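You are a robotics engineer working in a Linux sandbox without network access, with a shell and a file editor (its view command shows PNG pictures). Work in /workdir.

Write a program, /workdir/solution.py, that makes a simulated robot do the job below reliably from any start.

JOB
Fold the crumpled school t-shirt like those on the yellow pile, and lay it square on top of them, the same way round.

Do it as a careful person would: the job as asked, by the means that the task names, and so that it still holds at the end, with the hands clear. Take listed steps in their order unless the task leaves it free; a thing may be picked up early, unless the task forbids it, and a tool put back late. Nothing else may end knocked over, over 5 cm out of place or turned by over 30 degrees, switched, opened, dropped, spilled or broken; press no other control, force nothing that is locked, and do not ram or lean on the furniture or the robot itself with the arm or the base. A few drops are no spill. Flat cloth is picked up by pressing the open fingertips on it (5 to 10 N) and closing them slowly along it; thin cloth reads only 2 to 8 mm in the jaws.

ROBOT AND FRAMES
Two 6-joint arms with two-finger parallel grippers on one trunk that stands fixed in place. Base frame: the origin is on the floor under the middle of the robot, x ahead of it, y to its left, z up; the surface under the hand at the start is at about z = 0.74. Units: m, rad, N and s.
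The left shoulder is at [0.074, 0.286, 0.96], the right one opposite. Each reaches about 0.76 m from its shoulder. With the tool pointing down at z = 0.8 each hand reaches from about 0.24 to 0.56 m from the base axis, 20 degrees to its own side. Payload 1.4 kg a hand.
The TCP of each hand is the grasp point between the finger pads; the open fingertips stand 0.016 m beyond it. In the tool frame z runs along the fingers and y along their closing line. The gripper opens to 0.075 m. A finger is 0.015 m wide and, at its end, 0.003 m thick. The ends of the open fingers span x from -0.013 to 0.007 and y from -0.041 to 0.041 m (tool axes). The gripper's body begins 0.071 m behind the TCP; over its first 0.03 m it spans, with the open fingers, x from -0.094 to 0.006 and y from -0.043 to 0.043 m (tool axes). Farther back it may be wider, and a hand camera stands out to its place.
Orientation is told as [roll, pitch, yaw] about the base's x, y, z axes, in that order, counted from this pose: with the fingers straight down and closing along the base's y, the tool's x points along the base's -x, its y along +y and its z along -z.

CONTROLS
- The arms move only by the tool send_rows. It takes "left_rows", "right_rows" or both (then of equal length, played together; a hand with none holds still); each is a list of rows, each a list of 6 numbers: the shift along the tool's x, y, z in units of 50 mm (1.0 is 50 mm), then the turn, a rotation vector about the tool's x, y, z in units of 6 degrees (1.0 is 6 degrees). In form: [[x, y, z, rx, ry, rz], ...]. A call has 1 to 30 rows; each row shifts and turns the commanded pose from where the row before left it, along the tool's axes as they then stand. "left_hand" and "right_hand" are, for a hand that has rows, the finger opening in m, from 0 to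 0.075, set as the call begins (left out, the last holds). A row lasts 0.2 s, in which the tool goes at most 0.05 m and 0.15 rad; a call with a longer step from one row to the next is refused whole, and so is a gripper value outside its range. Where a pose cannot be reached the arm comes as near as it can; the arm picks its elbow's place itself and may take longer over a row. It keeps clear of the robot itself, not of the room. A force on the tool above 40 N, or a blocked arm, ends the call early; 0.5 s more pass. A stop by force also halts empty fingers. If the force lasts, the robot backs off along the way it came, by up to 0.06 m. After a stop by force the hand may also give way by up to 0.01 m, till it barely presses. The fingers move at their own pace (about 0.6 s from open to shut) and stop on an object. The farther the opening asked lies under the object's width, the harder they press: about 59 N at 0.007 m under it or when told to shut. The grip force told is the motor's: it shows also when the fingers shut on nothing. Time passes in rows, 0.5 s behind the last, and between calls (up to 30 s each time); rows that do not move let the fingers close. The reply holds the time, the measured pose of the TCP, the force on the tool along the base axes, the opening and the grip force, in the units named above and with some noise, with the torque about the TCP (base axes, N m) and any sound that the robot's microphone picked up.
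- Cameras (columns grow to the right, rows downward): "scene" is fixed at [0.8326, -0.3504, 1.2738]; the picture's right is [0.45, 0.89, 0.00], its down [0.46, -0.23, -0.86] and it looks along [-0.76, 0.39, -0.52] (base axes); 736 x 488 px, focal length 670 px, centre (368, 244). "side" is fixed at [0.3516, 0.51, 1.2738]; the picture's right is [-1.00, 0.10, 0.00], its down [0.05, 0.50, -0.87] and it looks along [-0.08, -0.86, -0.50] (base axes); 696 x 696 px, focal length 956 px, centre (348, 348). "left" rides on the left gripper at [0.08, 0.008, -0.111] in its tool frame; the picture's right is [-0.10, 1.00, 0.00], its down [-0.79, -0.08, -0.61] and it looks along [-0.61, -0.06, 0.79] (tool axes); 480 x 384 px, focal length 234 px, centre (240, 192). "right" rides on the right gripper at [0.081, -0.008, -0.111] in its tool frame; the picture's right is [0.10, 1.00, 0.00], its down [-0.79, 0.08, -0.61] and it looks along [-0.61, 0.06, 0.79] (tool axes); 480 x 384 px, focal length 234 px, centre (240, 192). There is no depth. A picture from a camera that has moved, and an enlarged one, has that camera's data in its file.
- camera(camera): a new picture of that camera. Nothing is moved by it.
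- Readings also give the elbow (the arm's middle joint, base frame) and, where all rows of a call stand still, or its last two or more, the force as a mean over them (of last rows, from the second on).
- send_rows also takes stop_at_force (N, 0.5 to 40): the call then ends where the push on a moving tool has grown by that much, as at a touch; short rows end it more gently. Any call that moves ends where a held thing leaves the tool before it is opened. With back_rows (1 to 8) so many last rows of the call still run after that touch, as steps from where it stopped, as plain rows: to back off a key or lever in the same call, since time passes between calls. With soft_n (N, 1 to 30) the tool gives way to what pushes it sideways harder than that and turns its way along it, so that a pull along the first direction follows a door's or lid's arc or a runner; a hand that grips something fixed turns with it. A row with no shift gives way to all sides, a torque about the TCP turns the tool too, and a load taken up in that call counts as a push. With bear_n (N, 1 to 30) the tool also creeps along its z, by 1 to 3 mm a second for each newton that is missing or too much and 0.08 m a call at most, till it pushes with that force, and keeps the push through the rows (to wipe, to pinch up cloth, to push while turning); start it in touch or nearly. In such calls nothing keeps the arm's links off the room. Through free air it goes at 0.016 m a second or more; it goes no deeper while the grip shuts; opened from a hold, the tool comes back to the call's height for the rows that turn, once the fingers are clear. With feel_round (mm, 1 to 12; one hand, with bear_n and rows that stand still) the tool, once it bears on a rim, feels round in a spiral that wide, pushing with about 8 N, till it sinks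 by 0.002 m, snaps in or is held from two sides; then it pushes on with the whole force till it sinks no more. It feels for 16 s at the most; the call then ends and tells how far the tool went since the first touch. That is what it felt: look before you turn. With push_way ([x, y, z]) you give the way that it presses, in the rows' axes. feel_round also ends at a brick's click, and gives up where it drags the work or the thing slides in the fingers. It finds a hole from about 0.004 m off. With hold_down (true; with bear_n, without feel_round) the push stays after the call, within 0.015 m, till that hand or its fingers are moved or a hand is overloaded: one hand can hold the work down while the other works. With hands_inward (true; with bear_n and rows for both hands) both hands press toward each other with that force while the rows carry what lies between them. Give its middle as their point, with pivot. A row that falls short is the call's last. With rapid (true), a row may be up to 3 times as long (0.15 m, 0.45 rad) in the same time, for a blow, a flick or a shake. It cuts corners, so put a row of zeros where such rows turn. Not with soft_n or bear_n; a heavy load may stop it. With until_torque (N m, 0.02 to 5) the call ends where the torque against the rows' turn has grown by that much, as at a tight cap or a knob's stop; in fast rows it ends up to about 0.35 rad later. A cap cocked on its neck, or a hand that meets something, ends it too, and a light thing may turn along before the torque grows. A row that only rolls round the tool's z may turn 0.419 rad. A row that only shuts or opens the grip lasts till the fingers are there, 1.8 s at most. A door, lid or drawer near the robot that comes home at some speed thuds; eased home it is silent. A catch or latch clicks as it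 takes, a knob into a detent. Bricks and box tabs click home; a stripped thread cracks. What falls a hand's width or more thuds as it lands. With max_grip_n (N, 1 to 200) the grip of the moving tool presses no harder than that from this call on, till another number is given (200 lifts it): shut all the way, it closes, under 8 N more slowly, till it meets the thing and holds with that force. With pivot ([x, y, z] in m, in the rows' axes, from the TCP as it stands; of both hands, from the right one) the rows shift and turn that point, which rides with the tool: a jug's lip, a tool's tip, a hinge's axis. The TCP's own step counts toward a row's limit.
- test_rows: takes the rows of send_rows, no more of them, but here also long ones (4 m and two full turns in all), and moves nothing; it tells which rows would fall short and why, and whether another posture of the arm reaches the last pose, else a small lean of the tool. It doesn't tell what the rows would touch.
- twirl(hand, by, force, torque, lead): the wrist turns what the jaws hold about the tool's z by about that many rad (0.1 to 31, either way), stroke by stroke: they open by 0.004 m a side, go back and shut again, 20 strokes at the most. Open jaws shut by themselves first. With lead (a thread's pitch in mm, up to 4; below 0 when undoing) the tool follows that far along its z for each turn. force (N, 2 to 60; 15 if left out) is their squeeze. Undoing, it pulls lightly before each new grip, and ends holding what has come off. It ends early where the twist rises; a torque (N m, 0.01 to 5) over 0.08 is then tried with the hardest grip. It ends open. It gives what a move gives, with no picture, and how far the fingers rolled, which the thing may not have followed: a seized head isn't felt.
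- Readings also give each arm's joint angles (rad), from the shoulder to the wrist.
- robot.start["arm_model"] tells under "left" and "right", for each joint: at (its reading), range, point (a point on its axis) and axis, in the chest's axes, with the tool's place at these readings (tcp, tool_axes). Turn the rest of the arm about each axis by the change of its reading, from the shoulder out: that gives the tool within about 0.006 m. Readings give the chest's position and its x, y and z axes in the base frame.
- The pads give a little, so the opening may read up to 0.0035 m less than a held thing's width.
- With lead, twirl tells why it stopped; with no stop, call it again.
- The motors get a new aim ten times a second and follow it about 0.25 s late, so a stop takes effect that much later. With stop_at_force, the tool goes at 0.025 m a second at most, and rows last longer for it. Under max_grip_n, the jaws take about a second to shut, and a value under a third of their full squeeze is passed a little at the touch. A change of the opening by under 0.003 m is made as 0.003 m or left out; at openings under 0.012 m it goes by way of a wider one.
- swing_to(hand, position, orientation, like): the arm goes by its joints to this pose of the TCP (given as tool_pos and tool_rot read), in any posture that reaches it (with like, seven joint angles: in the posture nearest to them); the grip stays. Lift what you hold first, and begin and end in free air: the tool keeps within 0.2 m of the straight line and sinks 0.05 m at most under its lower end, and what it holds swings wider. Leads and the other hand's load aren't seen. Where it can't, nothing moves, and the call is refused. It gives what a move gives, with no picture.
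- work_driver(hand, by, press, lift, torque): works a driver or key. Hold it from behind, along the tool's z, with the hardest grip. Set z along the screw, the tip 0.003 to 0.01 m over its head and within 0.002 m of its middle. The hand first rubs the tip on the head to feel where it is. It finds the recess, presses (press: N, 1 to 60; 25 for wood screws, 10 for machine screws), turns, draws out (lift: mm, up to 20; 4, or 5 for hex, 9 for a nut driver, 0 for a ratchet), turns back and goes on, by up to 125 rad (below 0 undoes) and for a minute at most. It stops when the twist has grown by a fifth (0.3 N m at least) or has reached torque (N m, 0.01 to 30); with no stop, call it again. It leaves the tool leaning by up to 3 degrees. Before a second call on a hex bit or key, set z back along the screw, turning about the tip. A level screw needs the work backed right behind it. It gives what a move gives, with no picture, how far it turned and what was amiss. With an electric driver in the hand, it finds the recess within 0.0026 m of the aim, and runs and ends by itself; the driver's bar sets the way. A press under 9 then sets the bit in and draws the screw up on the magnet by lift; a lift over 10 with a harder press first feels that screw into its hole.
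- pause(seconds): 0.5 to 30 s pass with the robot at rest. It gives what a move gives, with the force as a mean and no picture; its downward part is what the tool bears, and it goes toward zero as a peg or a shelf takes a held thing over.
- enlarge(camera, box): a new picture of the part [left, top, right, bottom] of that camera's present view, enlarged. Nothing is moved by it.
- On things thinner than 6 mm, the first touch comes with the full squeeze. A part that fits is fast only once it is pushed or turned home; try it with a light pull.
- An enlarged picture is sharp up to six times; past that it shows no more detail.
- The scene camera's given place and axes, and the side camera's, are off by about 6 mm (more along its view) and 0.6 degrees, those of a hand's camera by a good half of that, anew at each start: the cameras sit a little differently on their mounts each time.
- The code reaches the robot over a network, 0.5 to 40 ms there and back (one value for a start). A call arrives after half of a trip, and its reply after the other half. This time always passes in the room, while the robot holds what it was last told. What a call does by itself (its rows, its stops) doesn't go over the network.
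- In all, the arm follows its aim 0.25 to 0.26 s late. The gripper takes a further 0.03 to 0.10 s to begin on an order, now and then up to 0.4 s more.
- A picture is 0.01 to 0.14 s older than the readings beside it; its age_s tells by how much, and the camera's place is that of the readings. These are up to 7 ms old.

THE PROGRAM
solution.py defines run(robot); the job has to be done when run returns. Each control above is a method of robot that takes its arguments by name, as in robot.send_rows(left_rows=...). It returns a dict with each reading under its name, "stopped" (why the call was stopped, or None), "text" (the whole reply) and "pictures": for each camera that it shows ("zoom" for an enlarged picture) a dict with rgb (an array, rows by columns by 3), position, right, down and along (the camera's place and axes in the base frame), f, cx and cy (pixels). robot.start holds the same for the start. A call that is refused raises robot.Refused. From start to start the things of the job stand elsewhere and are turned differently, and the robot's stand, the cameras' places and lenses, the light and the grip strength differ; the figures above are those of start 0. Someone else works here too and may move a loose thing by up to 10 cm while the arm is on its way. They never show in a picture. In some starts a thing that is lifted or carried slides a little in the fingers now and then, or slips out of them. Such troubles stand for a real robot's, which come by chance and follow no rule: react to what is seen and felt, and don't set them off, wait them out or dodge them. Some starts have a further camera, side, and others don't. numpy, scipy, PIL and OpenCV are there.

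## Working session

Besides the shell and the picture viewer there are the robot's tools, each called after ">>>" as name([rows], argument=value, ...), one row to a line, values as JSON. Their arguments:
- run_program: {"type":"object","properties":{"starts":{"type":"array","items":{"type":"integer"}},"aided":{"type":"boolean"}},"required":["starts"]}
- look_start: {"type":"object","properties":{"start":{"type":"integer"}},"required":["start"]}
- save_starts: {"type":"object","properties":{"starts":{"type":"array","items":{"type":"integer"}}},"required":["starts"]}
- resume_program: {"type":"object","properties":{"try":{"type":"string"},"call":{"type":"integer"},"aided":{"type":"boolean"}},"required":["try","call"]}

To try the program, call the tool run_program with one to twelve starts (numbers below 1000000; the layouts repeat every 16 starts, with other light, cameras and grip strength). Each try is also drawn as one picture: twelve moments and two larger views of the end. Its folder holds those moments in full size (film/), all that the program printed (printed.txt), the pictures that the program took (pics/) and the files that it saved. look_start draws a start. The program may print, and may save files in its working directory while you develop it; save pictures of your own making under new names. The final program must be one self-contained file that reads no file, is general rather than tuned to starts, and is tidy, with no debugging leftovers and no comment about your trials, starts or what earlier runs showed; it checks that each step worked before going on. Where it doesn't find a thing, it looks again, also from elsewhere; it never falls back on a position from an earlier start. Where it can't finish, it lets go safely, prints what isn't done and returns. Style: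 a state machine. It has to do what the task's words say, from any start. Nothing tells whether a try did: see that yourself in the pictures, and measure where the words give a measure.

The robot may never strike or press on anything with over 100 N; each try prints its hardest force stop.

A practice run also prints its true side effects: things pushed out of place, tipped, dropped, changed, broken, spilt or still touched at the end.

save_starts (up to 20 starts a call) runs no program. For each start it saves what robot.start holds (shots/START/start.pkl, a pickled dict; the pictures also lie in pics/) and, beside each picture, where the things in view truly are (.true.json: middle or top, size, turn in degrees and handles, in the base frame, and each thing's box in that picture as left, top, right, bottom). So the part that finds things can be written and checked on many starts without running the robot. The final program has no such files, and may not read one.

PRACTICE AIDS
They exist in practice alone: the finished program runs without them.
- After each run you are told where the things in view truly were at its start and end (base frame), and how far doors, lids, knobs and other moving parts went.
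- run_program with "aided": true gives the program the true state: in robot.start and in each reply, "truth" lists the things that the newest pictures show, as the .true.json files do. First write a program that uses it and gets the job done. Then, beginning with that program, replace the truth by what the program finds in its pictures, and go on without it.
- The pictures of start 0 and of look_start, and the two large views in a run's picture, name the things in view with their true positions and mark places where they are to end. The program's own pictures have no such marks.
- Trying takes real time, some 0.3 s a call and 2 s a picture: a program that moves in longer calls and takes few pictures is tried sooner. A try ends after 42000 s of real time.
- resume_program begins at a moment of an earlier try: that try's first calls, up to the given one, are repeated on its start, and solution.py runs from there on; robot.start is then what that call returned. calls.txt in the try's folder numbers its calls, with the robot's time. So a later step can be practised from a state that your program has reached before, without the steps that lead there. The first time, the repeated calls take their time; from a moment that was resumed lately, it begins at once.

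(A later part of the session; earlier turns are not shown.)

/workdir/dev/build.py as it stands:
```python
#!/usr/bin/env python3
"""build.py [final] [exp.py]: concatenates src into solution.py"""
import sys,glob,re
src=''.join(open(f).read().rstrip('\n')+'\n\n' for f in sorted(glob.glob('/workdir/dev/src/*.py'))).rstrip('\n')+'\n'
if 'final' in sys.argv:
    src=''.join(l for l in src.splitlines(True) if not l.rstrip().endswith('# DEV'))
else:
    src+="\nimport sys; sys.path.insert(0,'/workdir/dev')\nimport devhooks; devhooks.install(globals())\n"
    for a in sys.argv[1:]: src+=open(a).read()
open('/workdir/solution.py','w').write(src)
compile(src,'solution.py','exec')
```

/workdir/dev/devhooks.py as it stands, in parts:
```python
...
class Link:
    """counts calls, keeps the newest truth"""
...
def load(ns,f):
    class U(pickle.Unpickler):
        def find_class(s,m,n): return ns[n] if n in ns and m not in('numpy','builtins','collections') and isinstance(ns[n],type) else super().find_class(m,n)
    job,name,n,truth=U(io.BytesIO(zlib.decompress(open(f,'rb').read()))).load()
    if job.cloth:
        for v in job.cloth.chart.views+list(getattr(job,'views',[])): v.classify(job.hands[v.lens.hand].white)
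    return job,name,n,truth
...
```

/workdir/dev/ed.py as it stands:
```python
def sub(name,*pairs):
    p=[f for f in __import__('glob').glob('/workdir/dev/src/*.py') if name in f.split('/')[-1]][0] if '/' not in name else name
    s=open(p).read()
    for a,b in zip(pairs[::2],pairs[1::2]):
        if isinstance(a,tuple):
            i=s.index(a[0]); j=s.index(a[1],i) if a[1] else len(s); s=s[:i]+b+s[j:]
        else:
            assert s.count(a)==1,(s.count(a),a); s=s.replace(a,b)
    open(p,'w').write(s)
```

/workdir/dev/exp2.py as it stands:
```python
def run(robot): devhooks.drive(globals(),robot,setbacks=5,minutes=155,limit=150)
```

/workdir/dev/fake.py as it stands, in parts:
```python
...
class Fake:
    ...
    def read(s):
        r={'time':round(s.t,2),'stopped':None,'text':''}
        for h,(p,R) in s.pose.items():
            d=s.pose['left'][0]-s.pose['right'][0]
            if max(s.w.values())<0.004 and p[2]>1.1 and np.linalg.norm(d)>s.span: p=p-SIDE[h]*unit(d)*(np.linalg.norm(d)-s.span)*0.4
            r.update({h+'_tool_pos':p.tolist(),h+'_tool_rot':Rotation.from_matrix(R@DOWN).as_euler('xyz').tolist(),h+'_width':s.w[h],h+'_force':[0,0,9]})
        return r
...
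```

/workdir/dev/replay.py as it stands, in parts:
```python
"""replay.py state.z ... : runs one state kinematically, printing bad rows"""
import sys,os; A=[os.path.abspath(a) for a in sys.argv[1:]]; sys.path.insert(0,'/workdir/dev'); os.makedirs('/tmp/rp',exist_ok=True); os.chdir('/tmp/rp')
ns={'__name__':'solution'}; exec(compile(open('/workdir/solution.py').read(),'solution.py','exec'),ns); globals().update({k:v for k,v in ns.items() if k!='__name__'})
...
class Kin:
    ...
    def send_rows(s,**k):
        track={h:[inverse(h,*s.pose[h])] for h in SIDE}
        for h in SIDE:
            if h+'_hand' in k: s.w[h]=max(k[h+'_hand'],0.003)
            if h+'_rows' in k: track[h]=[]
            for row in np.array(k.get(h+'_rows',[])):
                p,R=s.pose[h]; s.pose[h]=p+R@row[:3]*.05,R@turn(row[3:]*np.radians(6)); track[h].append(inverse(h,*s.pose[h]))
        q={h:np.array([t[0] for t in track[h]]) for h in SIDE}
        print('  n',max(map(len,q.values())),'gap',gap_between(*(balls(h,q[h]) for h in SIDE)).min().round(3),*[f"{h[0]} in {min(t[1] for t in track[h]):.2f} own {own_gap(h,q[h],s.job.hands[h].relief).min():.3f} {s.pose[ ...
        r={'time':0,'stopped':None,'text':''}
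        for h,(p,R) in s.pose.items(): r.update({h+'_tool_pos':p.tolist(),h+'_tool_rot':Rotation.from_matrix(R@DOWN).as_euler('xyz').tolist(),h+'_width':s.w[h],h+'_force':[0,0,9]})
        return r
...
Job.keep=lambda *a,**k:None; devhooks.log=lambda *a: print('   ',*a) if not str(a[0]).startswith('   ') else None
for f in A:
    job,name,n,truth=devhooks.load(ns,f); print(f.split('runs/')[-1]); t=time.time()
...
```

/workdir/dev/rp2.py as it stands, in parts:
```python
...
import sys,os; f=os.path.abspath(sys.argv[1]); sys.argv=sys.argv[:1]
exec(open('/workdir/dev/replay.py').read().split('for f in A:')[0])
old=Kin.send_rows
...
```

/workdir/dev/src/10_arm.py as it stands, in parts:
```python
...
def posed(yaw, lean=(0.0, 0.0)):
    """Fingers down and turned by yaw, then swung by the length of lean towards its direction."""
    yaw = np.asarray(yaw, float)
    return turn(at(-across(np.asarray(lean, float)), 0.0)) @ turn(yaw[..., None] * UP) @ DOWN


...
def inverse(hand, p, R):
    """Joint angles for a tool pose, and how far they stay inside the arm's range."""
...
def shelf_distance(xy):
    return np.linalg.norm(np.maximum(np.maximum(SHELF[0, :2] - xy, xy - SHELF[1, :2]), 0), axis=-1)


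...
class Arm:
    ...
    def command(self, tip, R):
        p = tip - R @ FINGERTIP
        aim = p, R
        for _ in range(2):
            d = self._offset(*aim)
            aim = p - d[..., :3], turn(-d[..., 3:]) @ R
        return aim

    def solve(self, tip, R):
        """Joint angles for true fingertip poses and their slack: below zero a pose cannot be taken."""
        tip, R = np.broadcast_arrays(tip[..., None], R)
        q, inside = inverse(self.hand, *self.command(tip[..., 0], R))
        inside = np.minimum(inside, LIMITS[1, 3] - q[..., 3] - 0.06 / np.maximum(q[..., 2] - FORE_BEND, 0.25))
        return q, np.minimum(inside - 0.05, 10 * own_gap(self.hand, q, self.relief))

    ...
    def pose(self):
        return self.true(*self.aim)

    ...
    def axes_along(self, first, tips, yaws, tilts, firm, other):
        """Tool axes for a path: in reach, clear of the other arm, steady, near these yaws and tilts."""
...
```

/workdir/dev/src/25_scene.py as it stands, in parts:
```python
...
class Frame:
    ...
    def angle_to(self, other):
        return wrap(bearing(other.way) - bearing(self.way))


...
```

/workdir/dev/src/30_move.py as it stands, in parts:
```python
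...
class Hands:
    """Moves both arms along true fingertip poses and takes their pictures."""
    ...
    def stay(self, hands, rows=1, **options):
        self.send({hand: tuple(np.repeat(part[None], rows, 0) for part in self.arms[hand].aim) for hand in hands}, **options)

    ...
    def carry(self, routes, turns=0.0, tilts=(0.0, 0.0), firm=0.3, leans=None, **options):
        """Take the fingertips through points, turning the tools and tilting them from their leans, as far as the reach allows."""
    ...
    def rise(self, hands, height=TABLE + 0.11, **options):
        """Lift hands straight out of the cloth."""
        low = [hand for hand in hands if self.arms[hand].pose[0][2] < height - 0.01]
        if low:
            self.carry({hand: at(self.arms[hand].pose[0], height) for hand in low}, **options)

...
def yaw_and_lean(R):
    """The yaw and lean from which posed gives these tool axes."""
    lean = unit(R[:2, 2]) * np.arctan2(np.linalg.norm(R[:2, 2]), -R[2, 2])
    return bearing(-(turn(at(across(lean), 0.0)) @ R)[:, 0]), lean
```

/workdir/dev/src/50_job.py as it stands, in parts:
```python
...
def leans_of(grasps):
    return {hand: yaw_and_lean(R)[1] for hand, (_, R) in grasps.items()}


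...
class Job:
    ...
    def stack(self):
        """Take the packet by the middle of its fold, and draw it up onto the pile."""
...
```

```bash
cd /workdir; cat > /tmp/e3.py <<'E'
import sys; sys.path.insert(0,'/workdir/dev')
from ed import sub
sub('10_arm','[0.177, 0.445, 0.872]','[0.172, 0.445, 0.872]')
sub('30_move','''the tool is to turn and tilt as given."""''','''the tool turns and tilts as given, exactly so if firm is None."""''',
'''        return path[:, :3], self.arms[hand].axes_along(pose[1], path[:, :3], yaw + path[:, 3], path[:, 4:], firm, other)
''','''        tips, yaws, tilts = path[:, :3], yaw + path[:, 3], path[:, 4:]
        return tips, posed(yaws, tilts) if firm is None else self.arms[hand].axes_along(pose[1], tips, yaws, tilts, firm, other)
''')
sub('50_job',('''        hands.carry({hand: route}, turns * packet''','''        return self.square_up

    def square_up'''),
'''        # Close to the robot's shelf there is room for the nearly shut fingers, but only upright.
        gaps = shelf_distance(route[:, :2])
        tilts, firm = np.minimum(tilts, np.maximum(12 * (gaps - 0.035), -0.3)), 4 if gaps.min() > 0.07 else None
        hands.carry({hand: route}, turns * packet.angle_to(pile), np.outer(tilts, pile.way), firm, leans_of(grasps), step=0.032)
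        hands.stay([hand], grip={hand: 0.03}, touching=True)
        hands.rise([hand], pile.top + 0.11, firm=firm)
''')
E
python /tmp/e3.py; python dev/build.py dev/exp2.py; cat > /tmp/st.py <<'E'
import sys,glob; A0=sys.argv[1:]; sys.argv=sys.argv[:1]
exec(open('/workdir/dev/replay.py').read().split('for f in A:')[0].replace("        print('  n'","        if 0: print('  n'"))
og=Hands.glide
def glide(self,paths,**k):
    for h,(tips,axes) in paths.items():
        tips=np.reshape(tips,(-1,3)); axes=np.reshape(axes,(-1,3,3))
        if len(tips)>2:
            q,sl=self.arms[h].solve(tips,axes); ins=inverse(h,*self.arms[h].command(tips,axes))[1]
            for i in ([0,12,16,17,18,19,20] if len(tips)>15 else [0,-1]):
                print('     ',tips[i],np.r_[yaw_and_lean(axes[i])].round(2),'slack',sl[i].round(2),'in',ins[i].round(2))
    og(self,paths,**k)
Hands.glide=glide
for f in A0:
    print(f)
    job,name,n,truth=devhooks.load(ns,'/workdir/'+f); job.hands.robot=devhooks.Link(Kin(job)); job.stack()
E
python /tmp/st.py runs/030_start{50,57,51,49,54,56}/state_*_stack.z runs/029_start{32,42}/state_*_stack.z
```

```text
runs/030_start50/state_0191_stack.z
    [0 0s 0] stack right 0.09 [-1.528  0.     0.   ] [ 0.448 -0.422] [ 0.202 -0.417]
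      [ 0.452 -0.422  0.751] [-1.53 -0.   -0.  ] slack 0.33 in 0.75
      [ 0.307 -0.419  0.838] [-1.53  0.13  0.  ] slack 0.47 in 0.52
      [ 0.245 -0.418  0.82 ] [-1.54  0.27  0.01] slack -0.07 in 0.2
      [ 0.232 -0.418  0.811] [-1.54  0.3   0.01] slack -0.07 in 0.13
      [ 0.222 -0.417  0.804] [-1.54  0.18  0.01] slack -0.07 in 0.17
      [ 0.212 -0.417  0.797] [-1.54  0.06  0.  ] slack -0.07 in 0.21
      [ 0.202 -0.417  0.791] [-1.54 -0.05 -0.  ] slack -0.07 in 0.25
      [ 0.202 -0.417  0.825] [-1.54 -0.04 -0.  ] slack -0.07 in 0.3
      [ 0.202 -0.417  0.883] [-1.54  0.    0.  ] slack 0.09 in 0.44
runs/030_start57/state_0158_stack.z
    [0 0s 0] stack right 0.08 [1.659 0.    0.   ] [ 0.448 -0.125] [ 0.2   -0.117]
      [ 0.453 -0.125  0.752] [ 1.66  0.   -0.  ] slack 0.33 in 0.76
      [ 0.306 -0.12   0.839] [1.64 0.13 0.  ] slack 0.54 in 0.65
      [ 0.243 -0.118  0.821] [1.61 0.25 0.01] slack -0.07 in 0.39
      [ 0.229 -0.118  0.812] [1.6  0.27 0.01] slack -0.07 in 0.34
      [ 0.22  -0.117  0.805] [1.6  0.15 0.  ] slack -0.07 in 0.38
      [ 0.21  -0.117  0.798] [1.6  0.03 0.  ] slack -0.09 in 0.42
      [ 0.2   -0.117  0.792] [ 1.6  -0.09 -0.  ] slack -0.13 in 0.46
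      [ 0.2   -0.117  0.826] [ 1.6  -0.06 -0.  ] slack -0.07 in 0.5
      [ 0.2   -0.117  0.884] [1.6 0.  0. ] slack 0.05 in 0.57
runs/030_start51/state_0178_stack.z
    [0 0s 0] stack right 0.44 [-1.489  0.043 -0.522] [ 0.458 -0.732] [ 0.201 -0.717]
      [ 0.462 -0.732  0.752] [-1.49  0.04 -0.52] slack 0.21 in 0.26
      [ 0.311 -0.723  0.841] [-1.51  0.22 -0.49] slack 0.87 in 0.92
      [ 0.246 -0.72   0.823] [-1.55  0.33 -0.5 ] slack 0.68 in 0.73
      [ 0.232 -0.719  0.814] [-1.55  0.37 -0.5 ] slack 0.63 in 0.68
      [ 0.222 -0.718  0.807] [-1.55  0.38 -0.5 ] slack 0.6 in 0.65
      [ 0.211 -0.718  0.8  ] [-1.56  0.39 -0.5 ] slack 0.57 in 0.62
      [ 0.201 -0.717  0.794] [-1.56  0.41 -0.51] slack 0.54 in 0.59
      [ 0.201 -0.717  0.828] [-1.56  0.22 -0.42] slack 0.61 in 0.66
      [ 0.201 -0.717  0.886] [-1.56  0.17 -0.5 ] slack 0.65 in 0.7
runs/030_start49/state_0170_stack.z
    [0 0s 0] stack right 0.84 [-1.225  0.207 -0.575] [ 0.501 -0.729] [ 0.257 -0.716]
      [ 0.505 -0.729  0.752] [-1.22  0.29 -0.47] slack 0.05 in 0.1
      [ 0.361 -0.721  0.84 ] [-1.25  0.41 -0.57] slack 0.93 in 1.02
      [ 0.299 -0.718  0.822] [-1.28  0.61 -0.57] slack 0.64 in 0.69
      [ 0.286 -0.717  0.813] [-1.28  0.71 -0.56] slack 0.54 in 0.62
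      [ 0.277 -0.717  0.807] [-1.28  0.74 -0.56] slack 0.46 in 0.59
      [ 0.267 -0.716  0.8  ] [-1.29  0.77 -0.56] slack 0.38 in 0.57
      [ 0.257 -0.716  0.793] [-1.29  0.81 -0.56] slack 0.3 in 0.55
      [ 0.257 -0.716  0.828] [-1.29  0.65 -0.61] slack 0.51 in 0.56
      [ 0.257 -0.716  0.885] [-1.29  0.37 -0.79] slack 0.53 in 0.58
runs/030_start54/state_0177_stack.z
    [0 0s 0] stack right 0.13 [-1.557  0.002 -0.175] [ 0.547 -0.515] [ 0.298 -0.516]
      [ 0.551 -0.515  0.753] [-1.56  0.16 -0.07] slack 0.22 in 0.39
      [ 0.404 -0.515  0.844] [-1.55  0.14 -0.17] slack 0.79 in 0.88
      [ 0.341 -0.516  0.826] [-1.55  0.4  -0.16] slack 0.42 in 0.47
      [ 0.328 -0.516  0.817] [-1.55  0.5  -0.16] slack 0.31 in 0.36
      [ 0.318 -0.516  0.811] [-1.55  0.54 -0.16] slack 0.25 in 0.3
      [ 0.308 -0.516  0.804] [-1.55  0.57 -0.16] slack 0.21 in 0.26
      [ 0.298 -0.516  0.797] [-1.55  0.6  -0.16] slack 0.17 in 0.22
      [ 0.298 -0.516  0.832] [-1.55  0.4  -0.11] slack 0.39 in 0.44
      [ 0.298 -0.516  0.889] [-1.55  0.26 -0.23] slack 0.53 in 0.58
runs/030_start56/state_0135_stack.z
    [0 0s 0] stack right 0.19 [-1.472  0.     0.   ] [ 0.548 -0.323] [ 0.3   -0.317]
      [ 0.552 -0.323  0.753] [-1.47  0.    0.  ] slack 0.3 in 0.47
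      [ 0.406 -0.319  0.842] [-1.5   0.13  0.  ] slack 0.65 in 0.7
      [ 0.343 -0.318  0.824] [-1.54  0.2   0.  ] slack 0.28 in 0.33
      [ 0.329 -0.317  0.815] [-1.54  0.25  0.  ] slack 0.16 in 0.21
      [ 0.32  -0.317  0.808] [-1.55  0.27  0.  ] slack 0.09 in 0.14
      [ 0.31  -0.317  0.802] [-1.55  0.28  0.01] slack 0.03 in 0.08
      [ 0.3   -0.317  0.795] [-1.55  0.17 -0.01] slack 0.08 in 0.13
      [ 0.3   -0.317  0.83 ] [-1.55  0.12 -0.01] slack 0.22 in 0.27
      [ 0.3   -0.317  0.887] [-1.55  0.26 -0.02] slack 0.25 in 0.3
runs/029_start32/state_0166_stack.z
    [0 0s 0] stack right 0.1 [-1.539  0.     0.   ] [ 0.511 -0.445] [ 0.253 -0.466]
      [ 0.516 -0.445  0.752] [-1.54  0.    0.  ] slack 0.32 in 0.44
      [ 0.363 -0.457  0.841] [-1.54  0.13  0.  ] slack 0.71 in 0.79
      [ 0.298 -0.463  0.823] [-1.54  0.4   0.01] slack 0.32 in 0.37
      [ 0.284 -0.464  0.814] [-1.54  0.5   0.01] slack 0.22 in 0.27
      [ 0.273 -0.465  0.807] [-1.54  0.53  0.02] slack 0.18 in 0.23
      [ 0.263 -0.465  0.801] [-1.54  0.55  0.02] slack 0.14 in 0.19
      [ 0.253 -0.466  0.794] [-1.54  0.58  0.02] slack 0.12 in 0.17
      [ 0.253 -0.466  0.829] [-1.54  0.39  0.01] slack 0.24 in 0.32
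      [ 0.253 -0.466  0.886] [-1.54  0.26 -0.23] slack 0.32 in 0.37
runs/029_start42/state_0185_stack.z
    [0 0s 0] stack right 1.21 [-1.286  0.221 -0.754] [ 0.546 -0.714] [ 0.309 -0.718]
      [ 0.55  -0.714  0.753] [-1.29  0.22 -0.75] slack 0.16 in 0.21
      [ 0.41  -0.716  0.843] [-1.29  0.35 -0.75] slack 0.94 in 0.99
      [ 0.35  -0.717  0.825] [-1.29  0.62 -0.75] slack 0.57 in 0.62
      [ 0.337 -0.717  0.816] [-1.29  0.72 -0.74] slack 0.5 in 0.55
      [ 0.328 -0.717  0.809] [-1.29  0.75 -0.74] slack 0.41 in 0.52
      [ 0.318 -0.717  0.802] [-1.29  0.79 -0.74] slack 0.32 in 0.5
      [ 0.309 -0.718  0.796] [-1.29  0.82 -0.74] slack 0.22 in 0.48
      [ 0.309 -0.718  0.83 ] [-1.29  0.68 -0.72] slack 0.49 in 0.54
      [ 0.309 -0.718  0.888] [-1.29  0.45 -0.75] slack 0.65 in 0.7
```

```bash
cd /workdir; sed -i 's/hands.stay(\[hand\], grip={hand: 0.03}, touching=True)/hands.stay([hand], grip={hand: 0.025}, touching=True)/' dev/src/50_job.py; grep -hE 'Error' runs/0{26,28,29,30}_start*/log.txt | sort | uniq -c | cut -c1-200; grep -h SETBACK runs/0{28,29,30}_start*/log.txt | cut -d' ' -f4- | cut -c1-100 | sort | uniq -c; python dev/build.py final; python -m pyflakes solution.py; awk 'length>125{print FNR": "length}' solution.py | tr '\n' ' '; wc solution.py; python - <<'E'
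import ast
t=ast.parse(open('/workdir/solution.py').read())
for f in ast.walk(t):
    if isinstance(f,ast.FunctionDef):
        st={n.id for n in ast.walk(f) if isinstance(n,ast.Name) and isinstance(n.ctx,ast.Store)}|{a.arg for a in f.args.args}
        ld={n.id for n in ast.walk(f) if isinstance(n,ast.Name) and isinstance(n.ctx,ast.Load)}
        if st-ld-{'_','self'}: print(f.name,f.lineno,st-ld-{'_','self'})
src=open('/workdir/solution.py').read(); import re
for n in ast.walk(t):
    if isinstance(n,(ast.FunctionDef,ast.ClassDef)) and len(re.findall(r'\b'+n.name+r'\b',src))<2: print('unused',n.name)
for n in t.body:
    if isinstance(n,ast.Assign):
        for m in ast.walk(n.targets[0]):
            if isinstance(m,ast.Name) and len(re.findall(r'\b'+m.id+r'\b',src))<2: print('unused const',m.id)
stored={n.attr for n in ast.walk(t) if isinstance(n,ast.Attribute) and isinstance(n.ctx,ast.Store)}; loaded={n.attr for n in ast.walk(t) if isinstance(n,ast.Attribute) and isinstance(n.ctx,ast.Load)}
print('attrs',stored-loaded)
E
```

```text
      1 SETBACK lay_down a move was stopped: stopped in row 1 (right hand): the force on the tool passed its
      1 SETBACK recover a move was stopped: stopped in row 1 (right hand): the force on the tool passed its 
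      2 SETBACK roll the fingers shut on nothing
      2 SETBACK second_side the fingers shut on nothing
      1 SETBACK stack a move fell short
      1 SETBACK stack a move was stopped: stopped in row 2 (right hand): the force on the tool passed its li
      1 SETBACK stack the fingers shut on nothing
      6 SETBACK stage the folded shirt is out of reach
      1 SETBACK survey no pile is in sight
      1 SETBACK take_corners a move was stopped: stopped in row 9 (right hand): the arm was blocked; the com
      9 SETBACK take_corners the shirt is out of reach
      1 SETBACK trail the shirt is out of reach
300: 138 694: 132 755: 132 783: 129 876: 126 886: 134 906: 129 916: 128 919: 130 1084: 128 1099: 129 1107: 131 1143: 132 1151: 137 1177: 127 1258: 133 1284: 128 1315: 136 1501: 129 1546: 127 1600: 132 1639: 130 1710: 131 1711: 131 1798: 128 1818: 128 1839: 131 1878: 132   1903  12057 101055 solution.py
travel 962 {'cost'}
second_side 1754 {'misses', 'cost'}
roll 1772 {'cost'}
stack 1805 {'cost'}
unused __getitem__
unused const ARMPIT
unused const CUFF
unused const SHOULDER
unused const NECK
attrs set()
python3.13: No module named pyflakes
```

```bash
cd /workdir; for f in dev/src/*.py; do grep -v '# DEV$' $f | awk -v f=$(basename $f) 'length>120{print substr(f,1,2)"|"$0}'; done
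```

```text
10|    (-0.02, 0.014, 0.02, 0.008), (0.005, 0.041, 0.01, 0.007), (-0.008, 0.067, -0.053, 0.007), (-0.087, 0.06, -0.06, 0.007),
10|        costs = [5 * np.maximum(np.linalg.norm(reach + lean * away, axis=-1) - 0.47, 0) + 12 * lean ** 2 for lean in leans]
10|        leans = np.tile(shares[:, None] * tilts[:, None] + leans[:, None] * outward[:, None], (len(turns) // len(leans), 1))
10|            gaps = gap_between(balls(self.hand, joints[near]), np.broadcast_to(other, (len(tips),) + other.shape[-2:])[near.nonzero()[0]])
20|        slide = np.concatenate([np.broadcast_to(np.eye(2), (len(rays), 2, 2)), -(rays[:, :2] / rays[:, 2:])[..., None]], 2)
25|    """For each angle, the frame in which a footprint lies on the free table at the least effort; (cost, frame), best first.
25|        costs += effort(lambda plan: {hand: at(origins, 0.0)[:, None] + route for hand, route in frame.routes(plan).items()})
25|        spots = [(np.linalg.norm(grid.xy[spot].mean(0) - near[:2]), spot) for spot in spots if spot.sum() * grid.cell ** 2 > 0.0005]
25|    return max((stack for stack in stacks if stack and stack.fullness > 0.9), key=lambda stack: stack.fullness, default=None)
25|    """The pile and the packet on it, moved to cover the cloth in the views with the badge at its place; and the share they miss."""
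25|    """Where the packet is to wait with its fold towards the pile: beyond its collar, or off a corner if that is out of reach."""
30|        """Play commanded poses, one a row, and check the hold; returns how many were played up to one that fell short."""
30|        """Follow commanded poses, equally many for each hand, slower near full stretch; a few that fall short are skipped."""
30|        rows = {hand: (np.stack([np.interp(ticks, clock, column) for column in places.T], -1), Slerp(clock, turns)(ticks).as_matrix())
30|        self.send({hand: tuple(np.repeat(part[None], rows, 0) for part in self.arms[hand].aim) for hand in hands}, **options)
30|        """Fingertip poses from the present one through points; the tool turns and tilts as given, exactly so if firm is None."""
30|        path = np.stack([np.interp(marks, np.arange(len(points)), column) for column in np.c_[points, turns, tilts].T], -1)
30|        return tips, posed(yaws, tilts) if firm is None else self.arms[hand].axes_along(pose[1], tips, yaws, tilts, firm, other)
30|        """Take the fingertips through points, turning the tools and tilting them from their leans, as far as the reach allows."""
30|        """Bring a held crease down along routes, tilt it outwards, and leave it with a stroke that lays its ridge flat."""
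30|        self.carry({hand: route[-1] + at(np.outer([0.02, 0.025], out), [0.012, 0.09]) for hand, route in routes.items()},
30|            self.carry({hand: self.arms[hand].pose[0] + 0.018 * side * line for hand, side in SIDE.items()}, touching=True)
30|            q = np.concatenate([one[hand] + shares * (two[hand] - one[hand]) for one, two in zip(postures, postures[1:])])
30|        cells = np.clip(local[..., :2] / np.maximum(local[..., 2:], 1e-3) * [SIDE[hand], 1] * 50 + 60, 0, 119).astype(int)
30|        """Views from empty hands that together show these points; where several are asked for, each shows their middle."""
30|        """Tool axes that reach a spot with level fingertips, their joint angles (as read, then true) and costs; the best first.
30|        cost += 0.05 * (q[:, 0, 5] ** 2 + roll ** 2) + 5 * np.maximum(np.abs(roll) - 1.9, 0) - 4 * np.clip(slack, -0.5, 0).sum(1)
30|        axes, joints, costs = zip(*(self.pinch_poses(hand, spot, across(inward), slant, goals and goals[hand], turning, onwards, z)
30|        """Press open fingertips on the cloth and close them along it; with too little a hand tries again, harder and farther in."""
30|            grasps = {hand: (spot + 0.007 * unit(centre - spot), R) for hand, (spot, R) in grasps.items() if not self.arms[hand].holding}
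30|        yaws, leans = np.radians(np.arange(0, 360, 10))[:, None, None] + turns[:, None], np.radians(np.arange(-48, 49, 4))
30|        left = np.linalg.norm([frames[-1].origin - frame.origin for frame in frames], axis=1) + 0.1 * np.abs(turns[-1] - turns)
40|        return max(cv2.pointPolygonTest(hull, point.tolist(), True) for point in edge[np.linalg.norm(edge - edge[0], axis=1) < 0.15])
40|        """The frame of the hem, if it shows as a straight edge between two corners, one of them neither held nor a cuff."""
40|            half, frame = np.linalg.norm(edge[-1] - edge[0]) / 2, Frame((edge[0] + edge[-1]) / 2, across(edge[-1] - edge[0]))
40|        """A corner that hung low and the held one that is its mate: a sleeve has its armpit on the side away from the other."""
40|        options.append((common.max() / (inside.sum() + mask.sum() - common.max()), Frame(corner - patch.low + frame.origin, frame.way)))
50|ROLL = np.array([(0.015, 0.035), (0.07, 0.1), (0.13, 0.124), (0.05, 0.124), (-0.05, 0.115), (-0.125, 0.09), (-0.165, 0.05),
50|# The packet's fold on its way onto the pile: share of the way, height over the pile, the swerve that swings a packet from
50|DRAG = np.array([(-0.05, 0.005, 0, 0, 0), (-0.03, 0.05, 0, 0, 0), (0.25, 0.065, 0.06, 0, 0), (0.5, 0.065, 0.125, 0.2, 0.1),
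50|            fit, self.frame, self.side = max((match(cloth, HALF_FOLDED * (1, side)) + (side,) for side in (1, -1)), key=cheapest)
50|        """The next step for a shirt that lies about flat: to fold it, to turn it over, or to lay one of its ends anew."""
50|        effort, site = min(((cost + 0.03 * (bearing(site.way) - SIDE[lead]) ** 2, site) for cost, site in sites), key=cheapest)
50|        hands.carry({lead: [at(here, max(here[2], TABLE + 0.25)), at((here + route[0]) / 2, TABLE + 0.5), *route]}, firm=0)
50|        footprint = np.array([(0.21, span / 2), (0.24, 0), (0.21, -span / 2), (0, -0.19), (-0.17, -0.16), (-0.17, 0.16), (0, 0.19)])
50|        """Hold the shirt up taut by two corners; if they are no farther apart than those of the hem, lay it as by those."""
50|        """The best grasps for two places of the outline, farther in if need be; and 1 if the left hand has the first, else -1."""
50|        corners = [self.cloth.tip_towards(np.multiply(outwards, mirror) @ frame.axes, frame.place(corner * mirror), 0.06)
50|        onwards = [(at(ROLL[index, 0] * frame.way, ROLL[index, 1]), tilt * frame.way) for index, tilt in ((2, 0), (-1, ROLL_TILT))]
50|        return min((self.crease_grasps(frame, abreast([(along, 0)], 2 * half * side), across(frame.way), onwards=onwards) + (side,)
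50|                      + route_strain(place(abreast([(fold + ROLL[-1, 0] - 0.07, 0.1)], span))) for span in (-0.156, 0.156)]
50|            second = min(self.crease_grasps(site, crease_routes([(0, 0)], -side, half, hand), site.way)[1] for hand in SIDE)
50|        routes = {hand: at(spot + SECOND_TUCK[:, :1] * out, TABLE + SECOND_TUCK[:, 1]) for hand, (spot, _) in grasps.items()}
50|        if abs(sideways) < allowed and abs(berth.angle_to(self.packet)) < 6 * allowed and -0.002 - 0.4 * allowed < along < 0.05:
50|        hands.carry({hand: route}, turns * packet.angle_to(pile), np.outer(tilts, pile.way), firm, leans_of(grasps), step=0.032)
50|            self.hands.shove([packet.moved(share * shift, share * askew) for share in np.linspace(0, 1, 4)], pile.top + 0.006, 3.5)
50|        hanging = {hand: at(arm.tip, TABLE + 0.13) for hand, arm in hands.arms.items() if arm.holding and arm.tip[2] > TABLE + 0.13}
```

```bash
cd /workdir; cat dev/fake.py | head -90
```

```text
"""kinematic stand-in: python dev/fake.py START  (runs solution.py on a flat picture of the table)"""
import sys,os,pickle,shutil; sys.path.insert(0,'/workdir/dev')
import numpy as np, cv2
S=int(sys.argv[1]); d=f'/tmp/fake_start{S}'; shutil.rmtree(d,ignore_errors=True); os.makedirs(d); os.chdir(d)
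ns={'__name__':'solution'}; exec(compile(open('/workdir/solution.py').read(),'solution.py','exec'),ns); globals().update({k:v for k,v in ns.items() if k!='__name__'})
PILE={0:(.355,-.465,0),1:(.355,-.715,0),2:(.305,-.415,0),3:(.305,-.715,0),9:(.305,-.115,0),4:(.715,.305,90),13:(.815,.305,90),12:(.686,-.254,45),5:(.405,-.665,0),6:(.405,-.515,0),7:(.405,-.415,0),8:(.405,-.315,0),10:(.405,-.715,0)}[S%16]
G=Grid((-0.3,-1.2),(1.3,1.2),0.003); rng=np.random.default_rng(0)
TEX=np.exp(blur(rng.normal(size=G.shape),2)*0.12)[...,None]*np.array([190,180,160])
w=heading(np.radians(PILE[2])); P=lambda a,b: np.array(PILE[:2])+np.multiply.outer(a,w)+np.multiply.outer(b,across(w))
rect=lambda a,b,c,e: P(np.array([a,a,b,b]),np.array([c,e,e,c]))
TEX[~G.fill(rect(-.18,.52,-.27,1.13))]*=0.45; TEX[G.fill(rect(.225,.485,.797,1.055))]=(50,110,110)
REL=TABLE+0.09*ROOM.fill(rect(.215,.495,.785,1.065))+0.04*ROOM.fill(rect(-.11,.11,-.09,.09))
class Fake:
    class Refused(Exception): pass
    def __init__(s):
        s.pose={'left':(np.array([.27,.05,.98]),DOWN),'right':(np.array([.33,-.22,.98]),DOWN)}; s.w={h:.075 for h in SIDE}; s.t=0
        c=P(0.05,0.42); s.cloth=c+heading(np.linspace(0,6.2,9))*np.array([.1,.13,.08,.09,.1,.08,.1,.09,.1])[:,None]; s.corners=s.cloth[:4]; s.badge=None; s.span=0.47; s.start=s.read()
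    def read(s):
        r={'time':round(s.t,2),'stopped':None,'text':''}
        for h,(p,R) in s.pose.items():
            d=s.pose['left'][0]-s.pose['right'][0]
            if max(s.w.values())<0.004 and p[2]>1.1 and np.linalg.norm(d)>s.span: p=p-SIDE[h]*unit(d)*(np.linalg.norm(d)-s.span)*0.4
            r.update({h+'_tool_pos':p.tolist(),h+'_tool_rot':Rotation.from_matrix(R@DOWN).as_euler('xyz').tolist(),h+'_width':s.w[h],h+'_force':[0,0,9]})
        return r
    def send_rows(s,**k):
        n=0; lim=3 if k.get('rapid') else 1; track={}
        for h in SIDE:
            if h+'_rows' not in k: continue
            rows=np.array(k[h+'_rows']); n=len(rows); assert n<=30; track[h]=[]
            if h+'_hand' in k:
                if k[h+'_hand']>0 and s.w[h]<0.004: s.drop(h)
                s.w[h]=max(k[h+'_hand'],0.003)
            for row in rows:
                assert np.linalg.norm(row[:3])<=lim+1e-6 and np.linalg.norm(row[3:])*np.radians(6)<=0.15*lim+1e-6,row
                p,R=s.pose[h]; s.pose[h]=p+R@row[:3]*.05,R@turn(row[3:]*np.radians(6)); q,ins=inverse(h,*s.pose[h]); track[h].append(q)
                og=own_gap(h,q,REL)
                if ins<0 or og<-0.005: print('BAD',round(s.t,1),h,s.pose[h][0].round(3),q.round(2),round(ins,3),round(og,3))
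        b=[balls(h,np.array(track.get(h,[inverse(h,*s.pose[h])[0]]))) for h in SIDE]
        if gap_between(*b).min()<0.004: print('ARMS',round(s.t,1),gap_between(*b).min().round(3))
        s.t+=0.2*n+0.5
        return s.read()
    def drop(s,h): pass
    def camera(s,camera):
        p,R=s.pose[camera]; sd=SIDE[camera]; ax=np.array([[-0.1*sd,.995,0],[-.785,-.079*sd,-.615],[-.612,-.061*sd,.789]])@R.T; c=p+R@(HAND_CAMERA+[0,.008*sd,0])
        uv=np.moveaxis(np.indices((384,480))[::-1],0,-1); rays=at((uv-[239.5,191.5])/233.6,1.0)@ax
        hit=lambda z: G.index(c+rays*((z-c[2])/np.minimum(rays[...,2:],-1e-3)))[...,::-1].astype('f4')
        T=TEX.copy()
        if s.cloth is not None: T[G.fill(s.cloth)]=(170,140,50)
        if s.badge is not None: T[np.linalg.norm(G.xy-s.badge,axis=-1)<0.022]=(70,95,55)
        im=cv2.remap(T.astype('f4'),hit(TABLE),None,1)
        box=G.fill(rect(-.105,.105,-.087,.087)).astype('f4')
        for z in(.745,.76,.78): im[cv2.remap(box,hit(z),None,1)>.5]=(170,140,50)
        im[cv2.remap((np.linalg.norm(G.xy-P(-.035,0.),axis=-1)<.025).astype('f4'),hit(.78),None,1)>.5]=(70,95,55)
        if hasattr(s,'top'):
            im[cv2.remap(G.fill(rect(-.11+s.top,.11+s.top,-.091,.091)).astype('f4'),hit(.797),None,1)>.5]=(170,140,50)
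            im[cv2.remap((np.linalg.norm(G.xy-P(-.035+s.top,0.),axis=-1)<.025).astype('f4'),hit(.797),None,1)>.5]=(70,95,55)
        r=s.read(); r['pictures']={camera:dict(rgb=im.astype('u1'),position=c,right=ax[0],down=ax[1],along=ax[2],f=233.6,cx=240,cy=192)}
        r['truth']=[dict(own_corners=at(s.corners,.74).tolist(),neck=at(s.corners[2:].mean(0),.74).tolist(),lies_open=0,top_z=0)]
        return r
f=Fake(); see=Job.see_shirt; state=dict(spreads=0,up=S<16)
def see_shirt(j,*a,**k):
    fr=sys._getframe(1); name=fr.f_code.co_name; L=fr.f_locals
    if name=='see_packet':
        F=L['frame'].moved((0.004,0.003),0.02); f.cloth=F.place(box((-.11,.11),(-.091,.091))); f.badge=F.place((-0.035,0)); f.F=F
    if name=='trail': f.cloth=L['site'].place([(0.28,0),(0,0.07),(-0.17,0),(0,-0.07)]); f.badge=None
    if name=='leave':
        up=sys._getframe(2); site=up.f_locals.get('site')
        if up.f_code.co_name=='lay_down':
            state['spreads']+=1
            if state['spreads']==1: f.cloth=site.place([(0.22,0.26),(-0.1,0.1),(0.22,-0.26)])
            else: F=Frame(site.place((-0.15,0)),site.way); f.cloth=F.place(BODY); f.badge=None
            if state['spreads']==3: state['up']=True
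        else: f.cloth=j.frame.place(SHIRT); f.badge=j.frame.place((0.28,0)) if state['up'] else None
    if name=='first_side': F=L['site']; f.cloth=F.place(HALF_FOLDED*(1,-L['side'])); f.badge=F.place((0.28,0))
    if name=='second_side': F=L['frame']; f.cloth=F.place(box((0,0.425),(-0.091,0.091))); f.badge=F.place((0.28,0))
    return see(j,*a,**k)
Job.see_shirt=see_shirt
sq=Job.square_up
def square_up(j):
    f.cloth=f.badge=None; f.top=getattr(f,'top',0.03)*0.5
    return sq(j)
Job.square_up=square_up
import time; t0=time.process_time()
ns['run'](f); print('robot time',round(f.t),'cpu',round(time.process_time()-t0))
```

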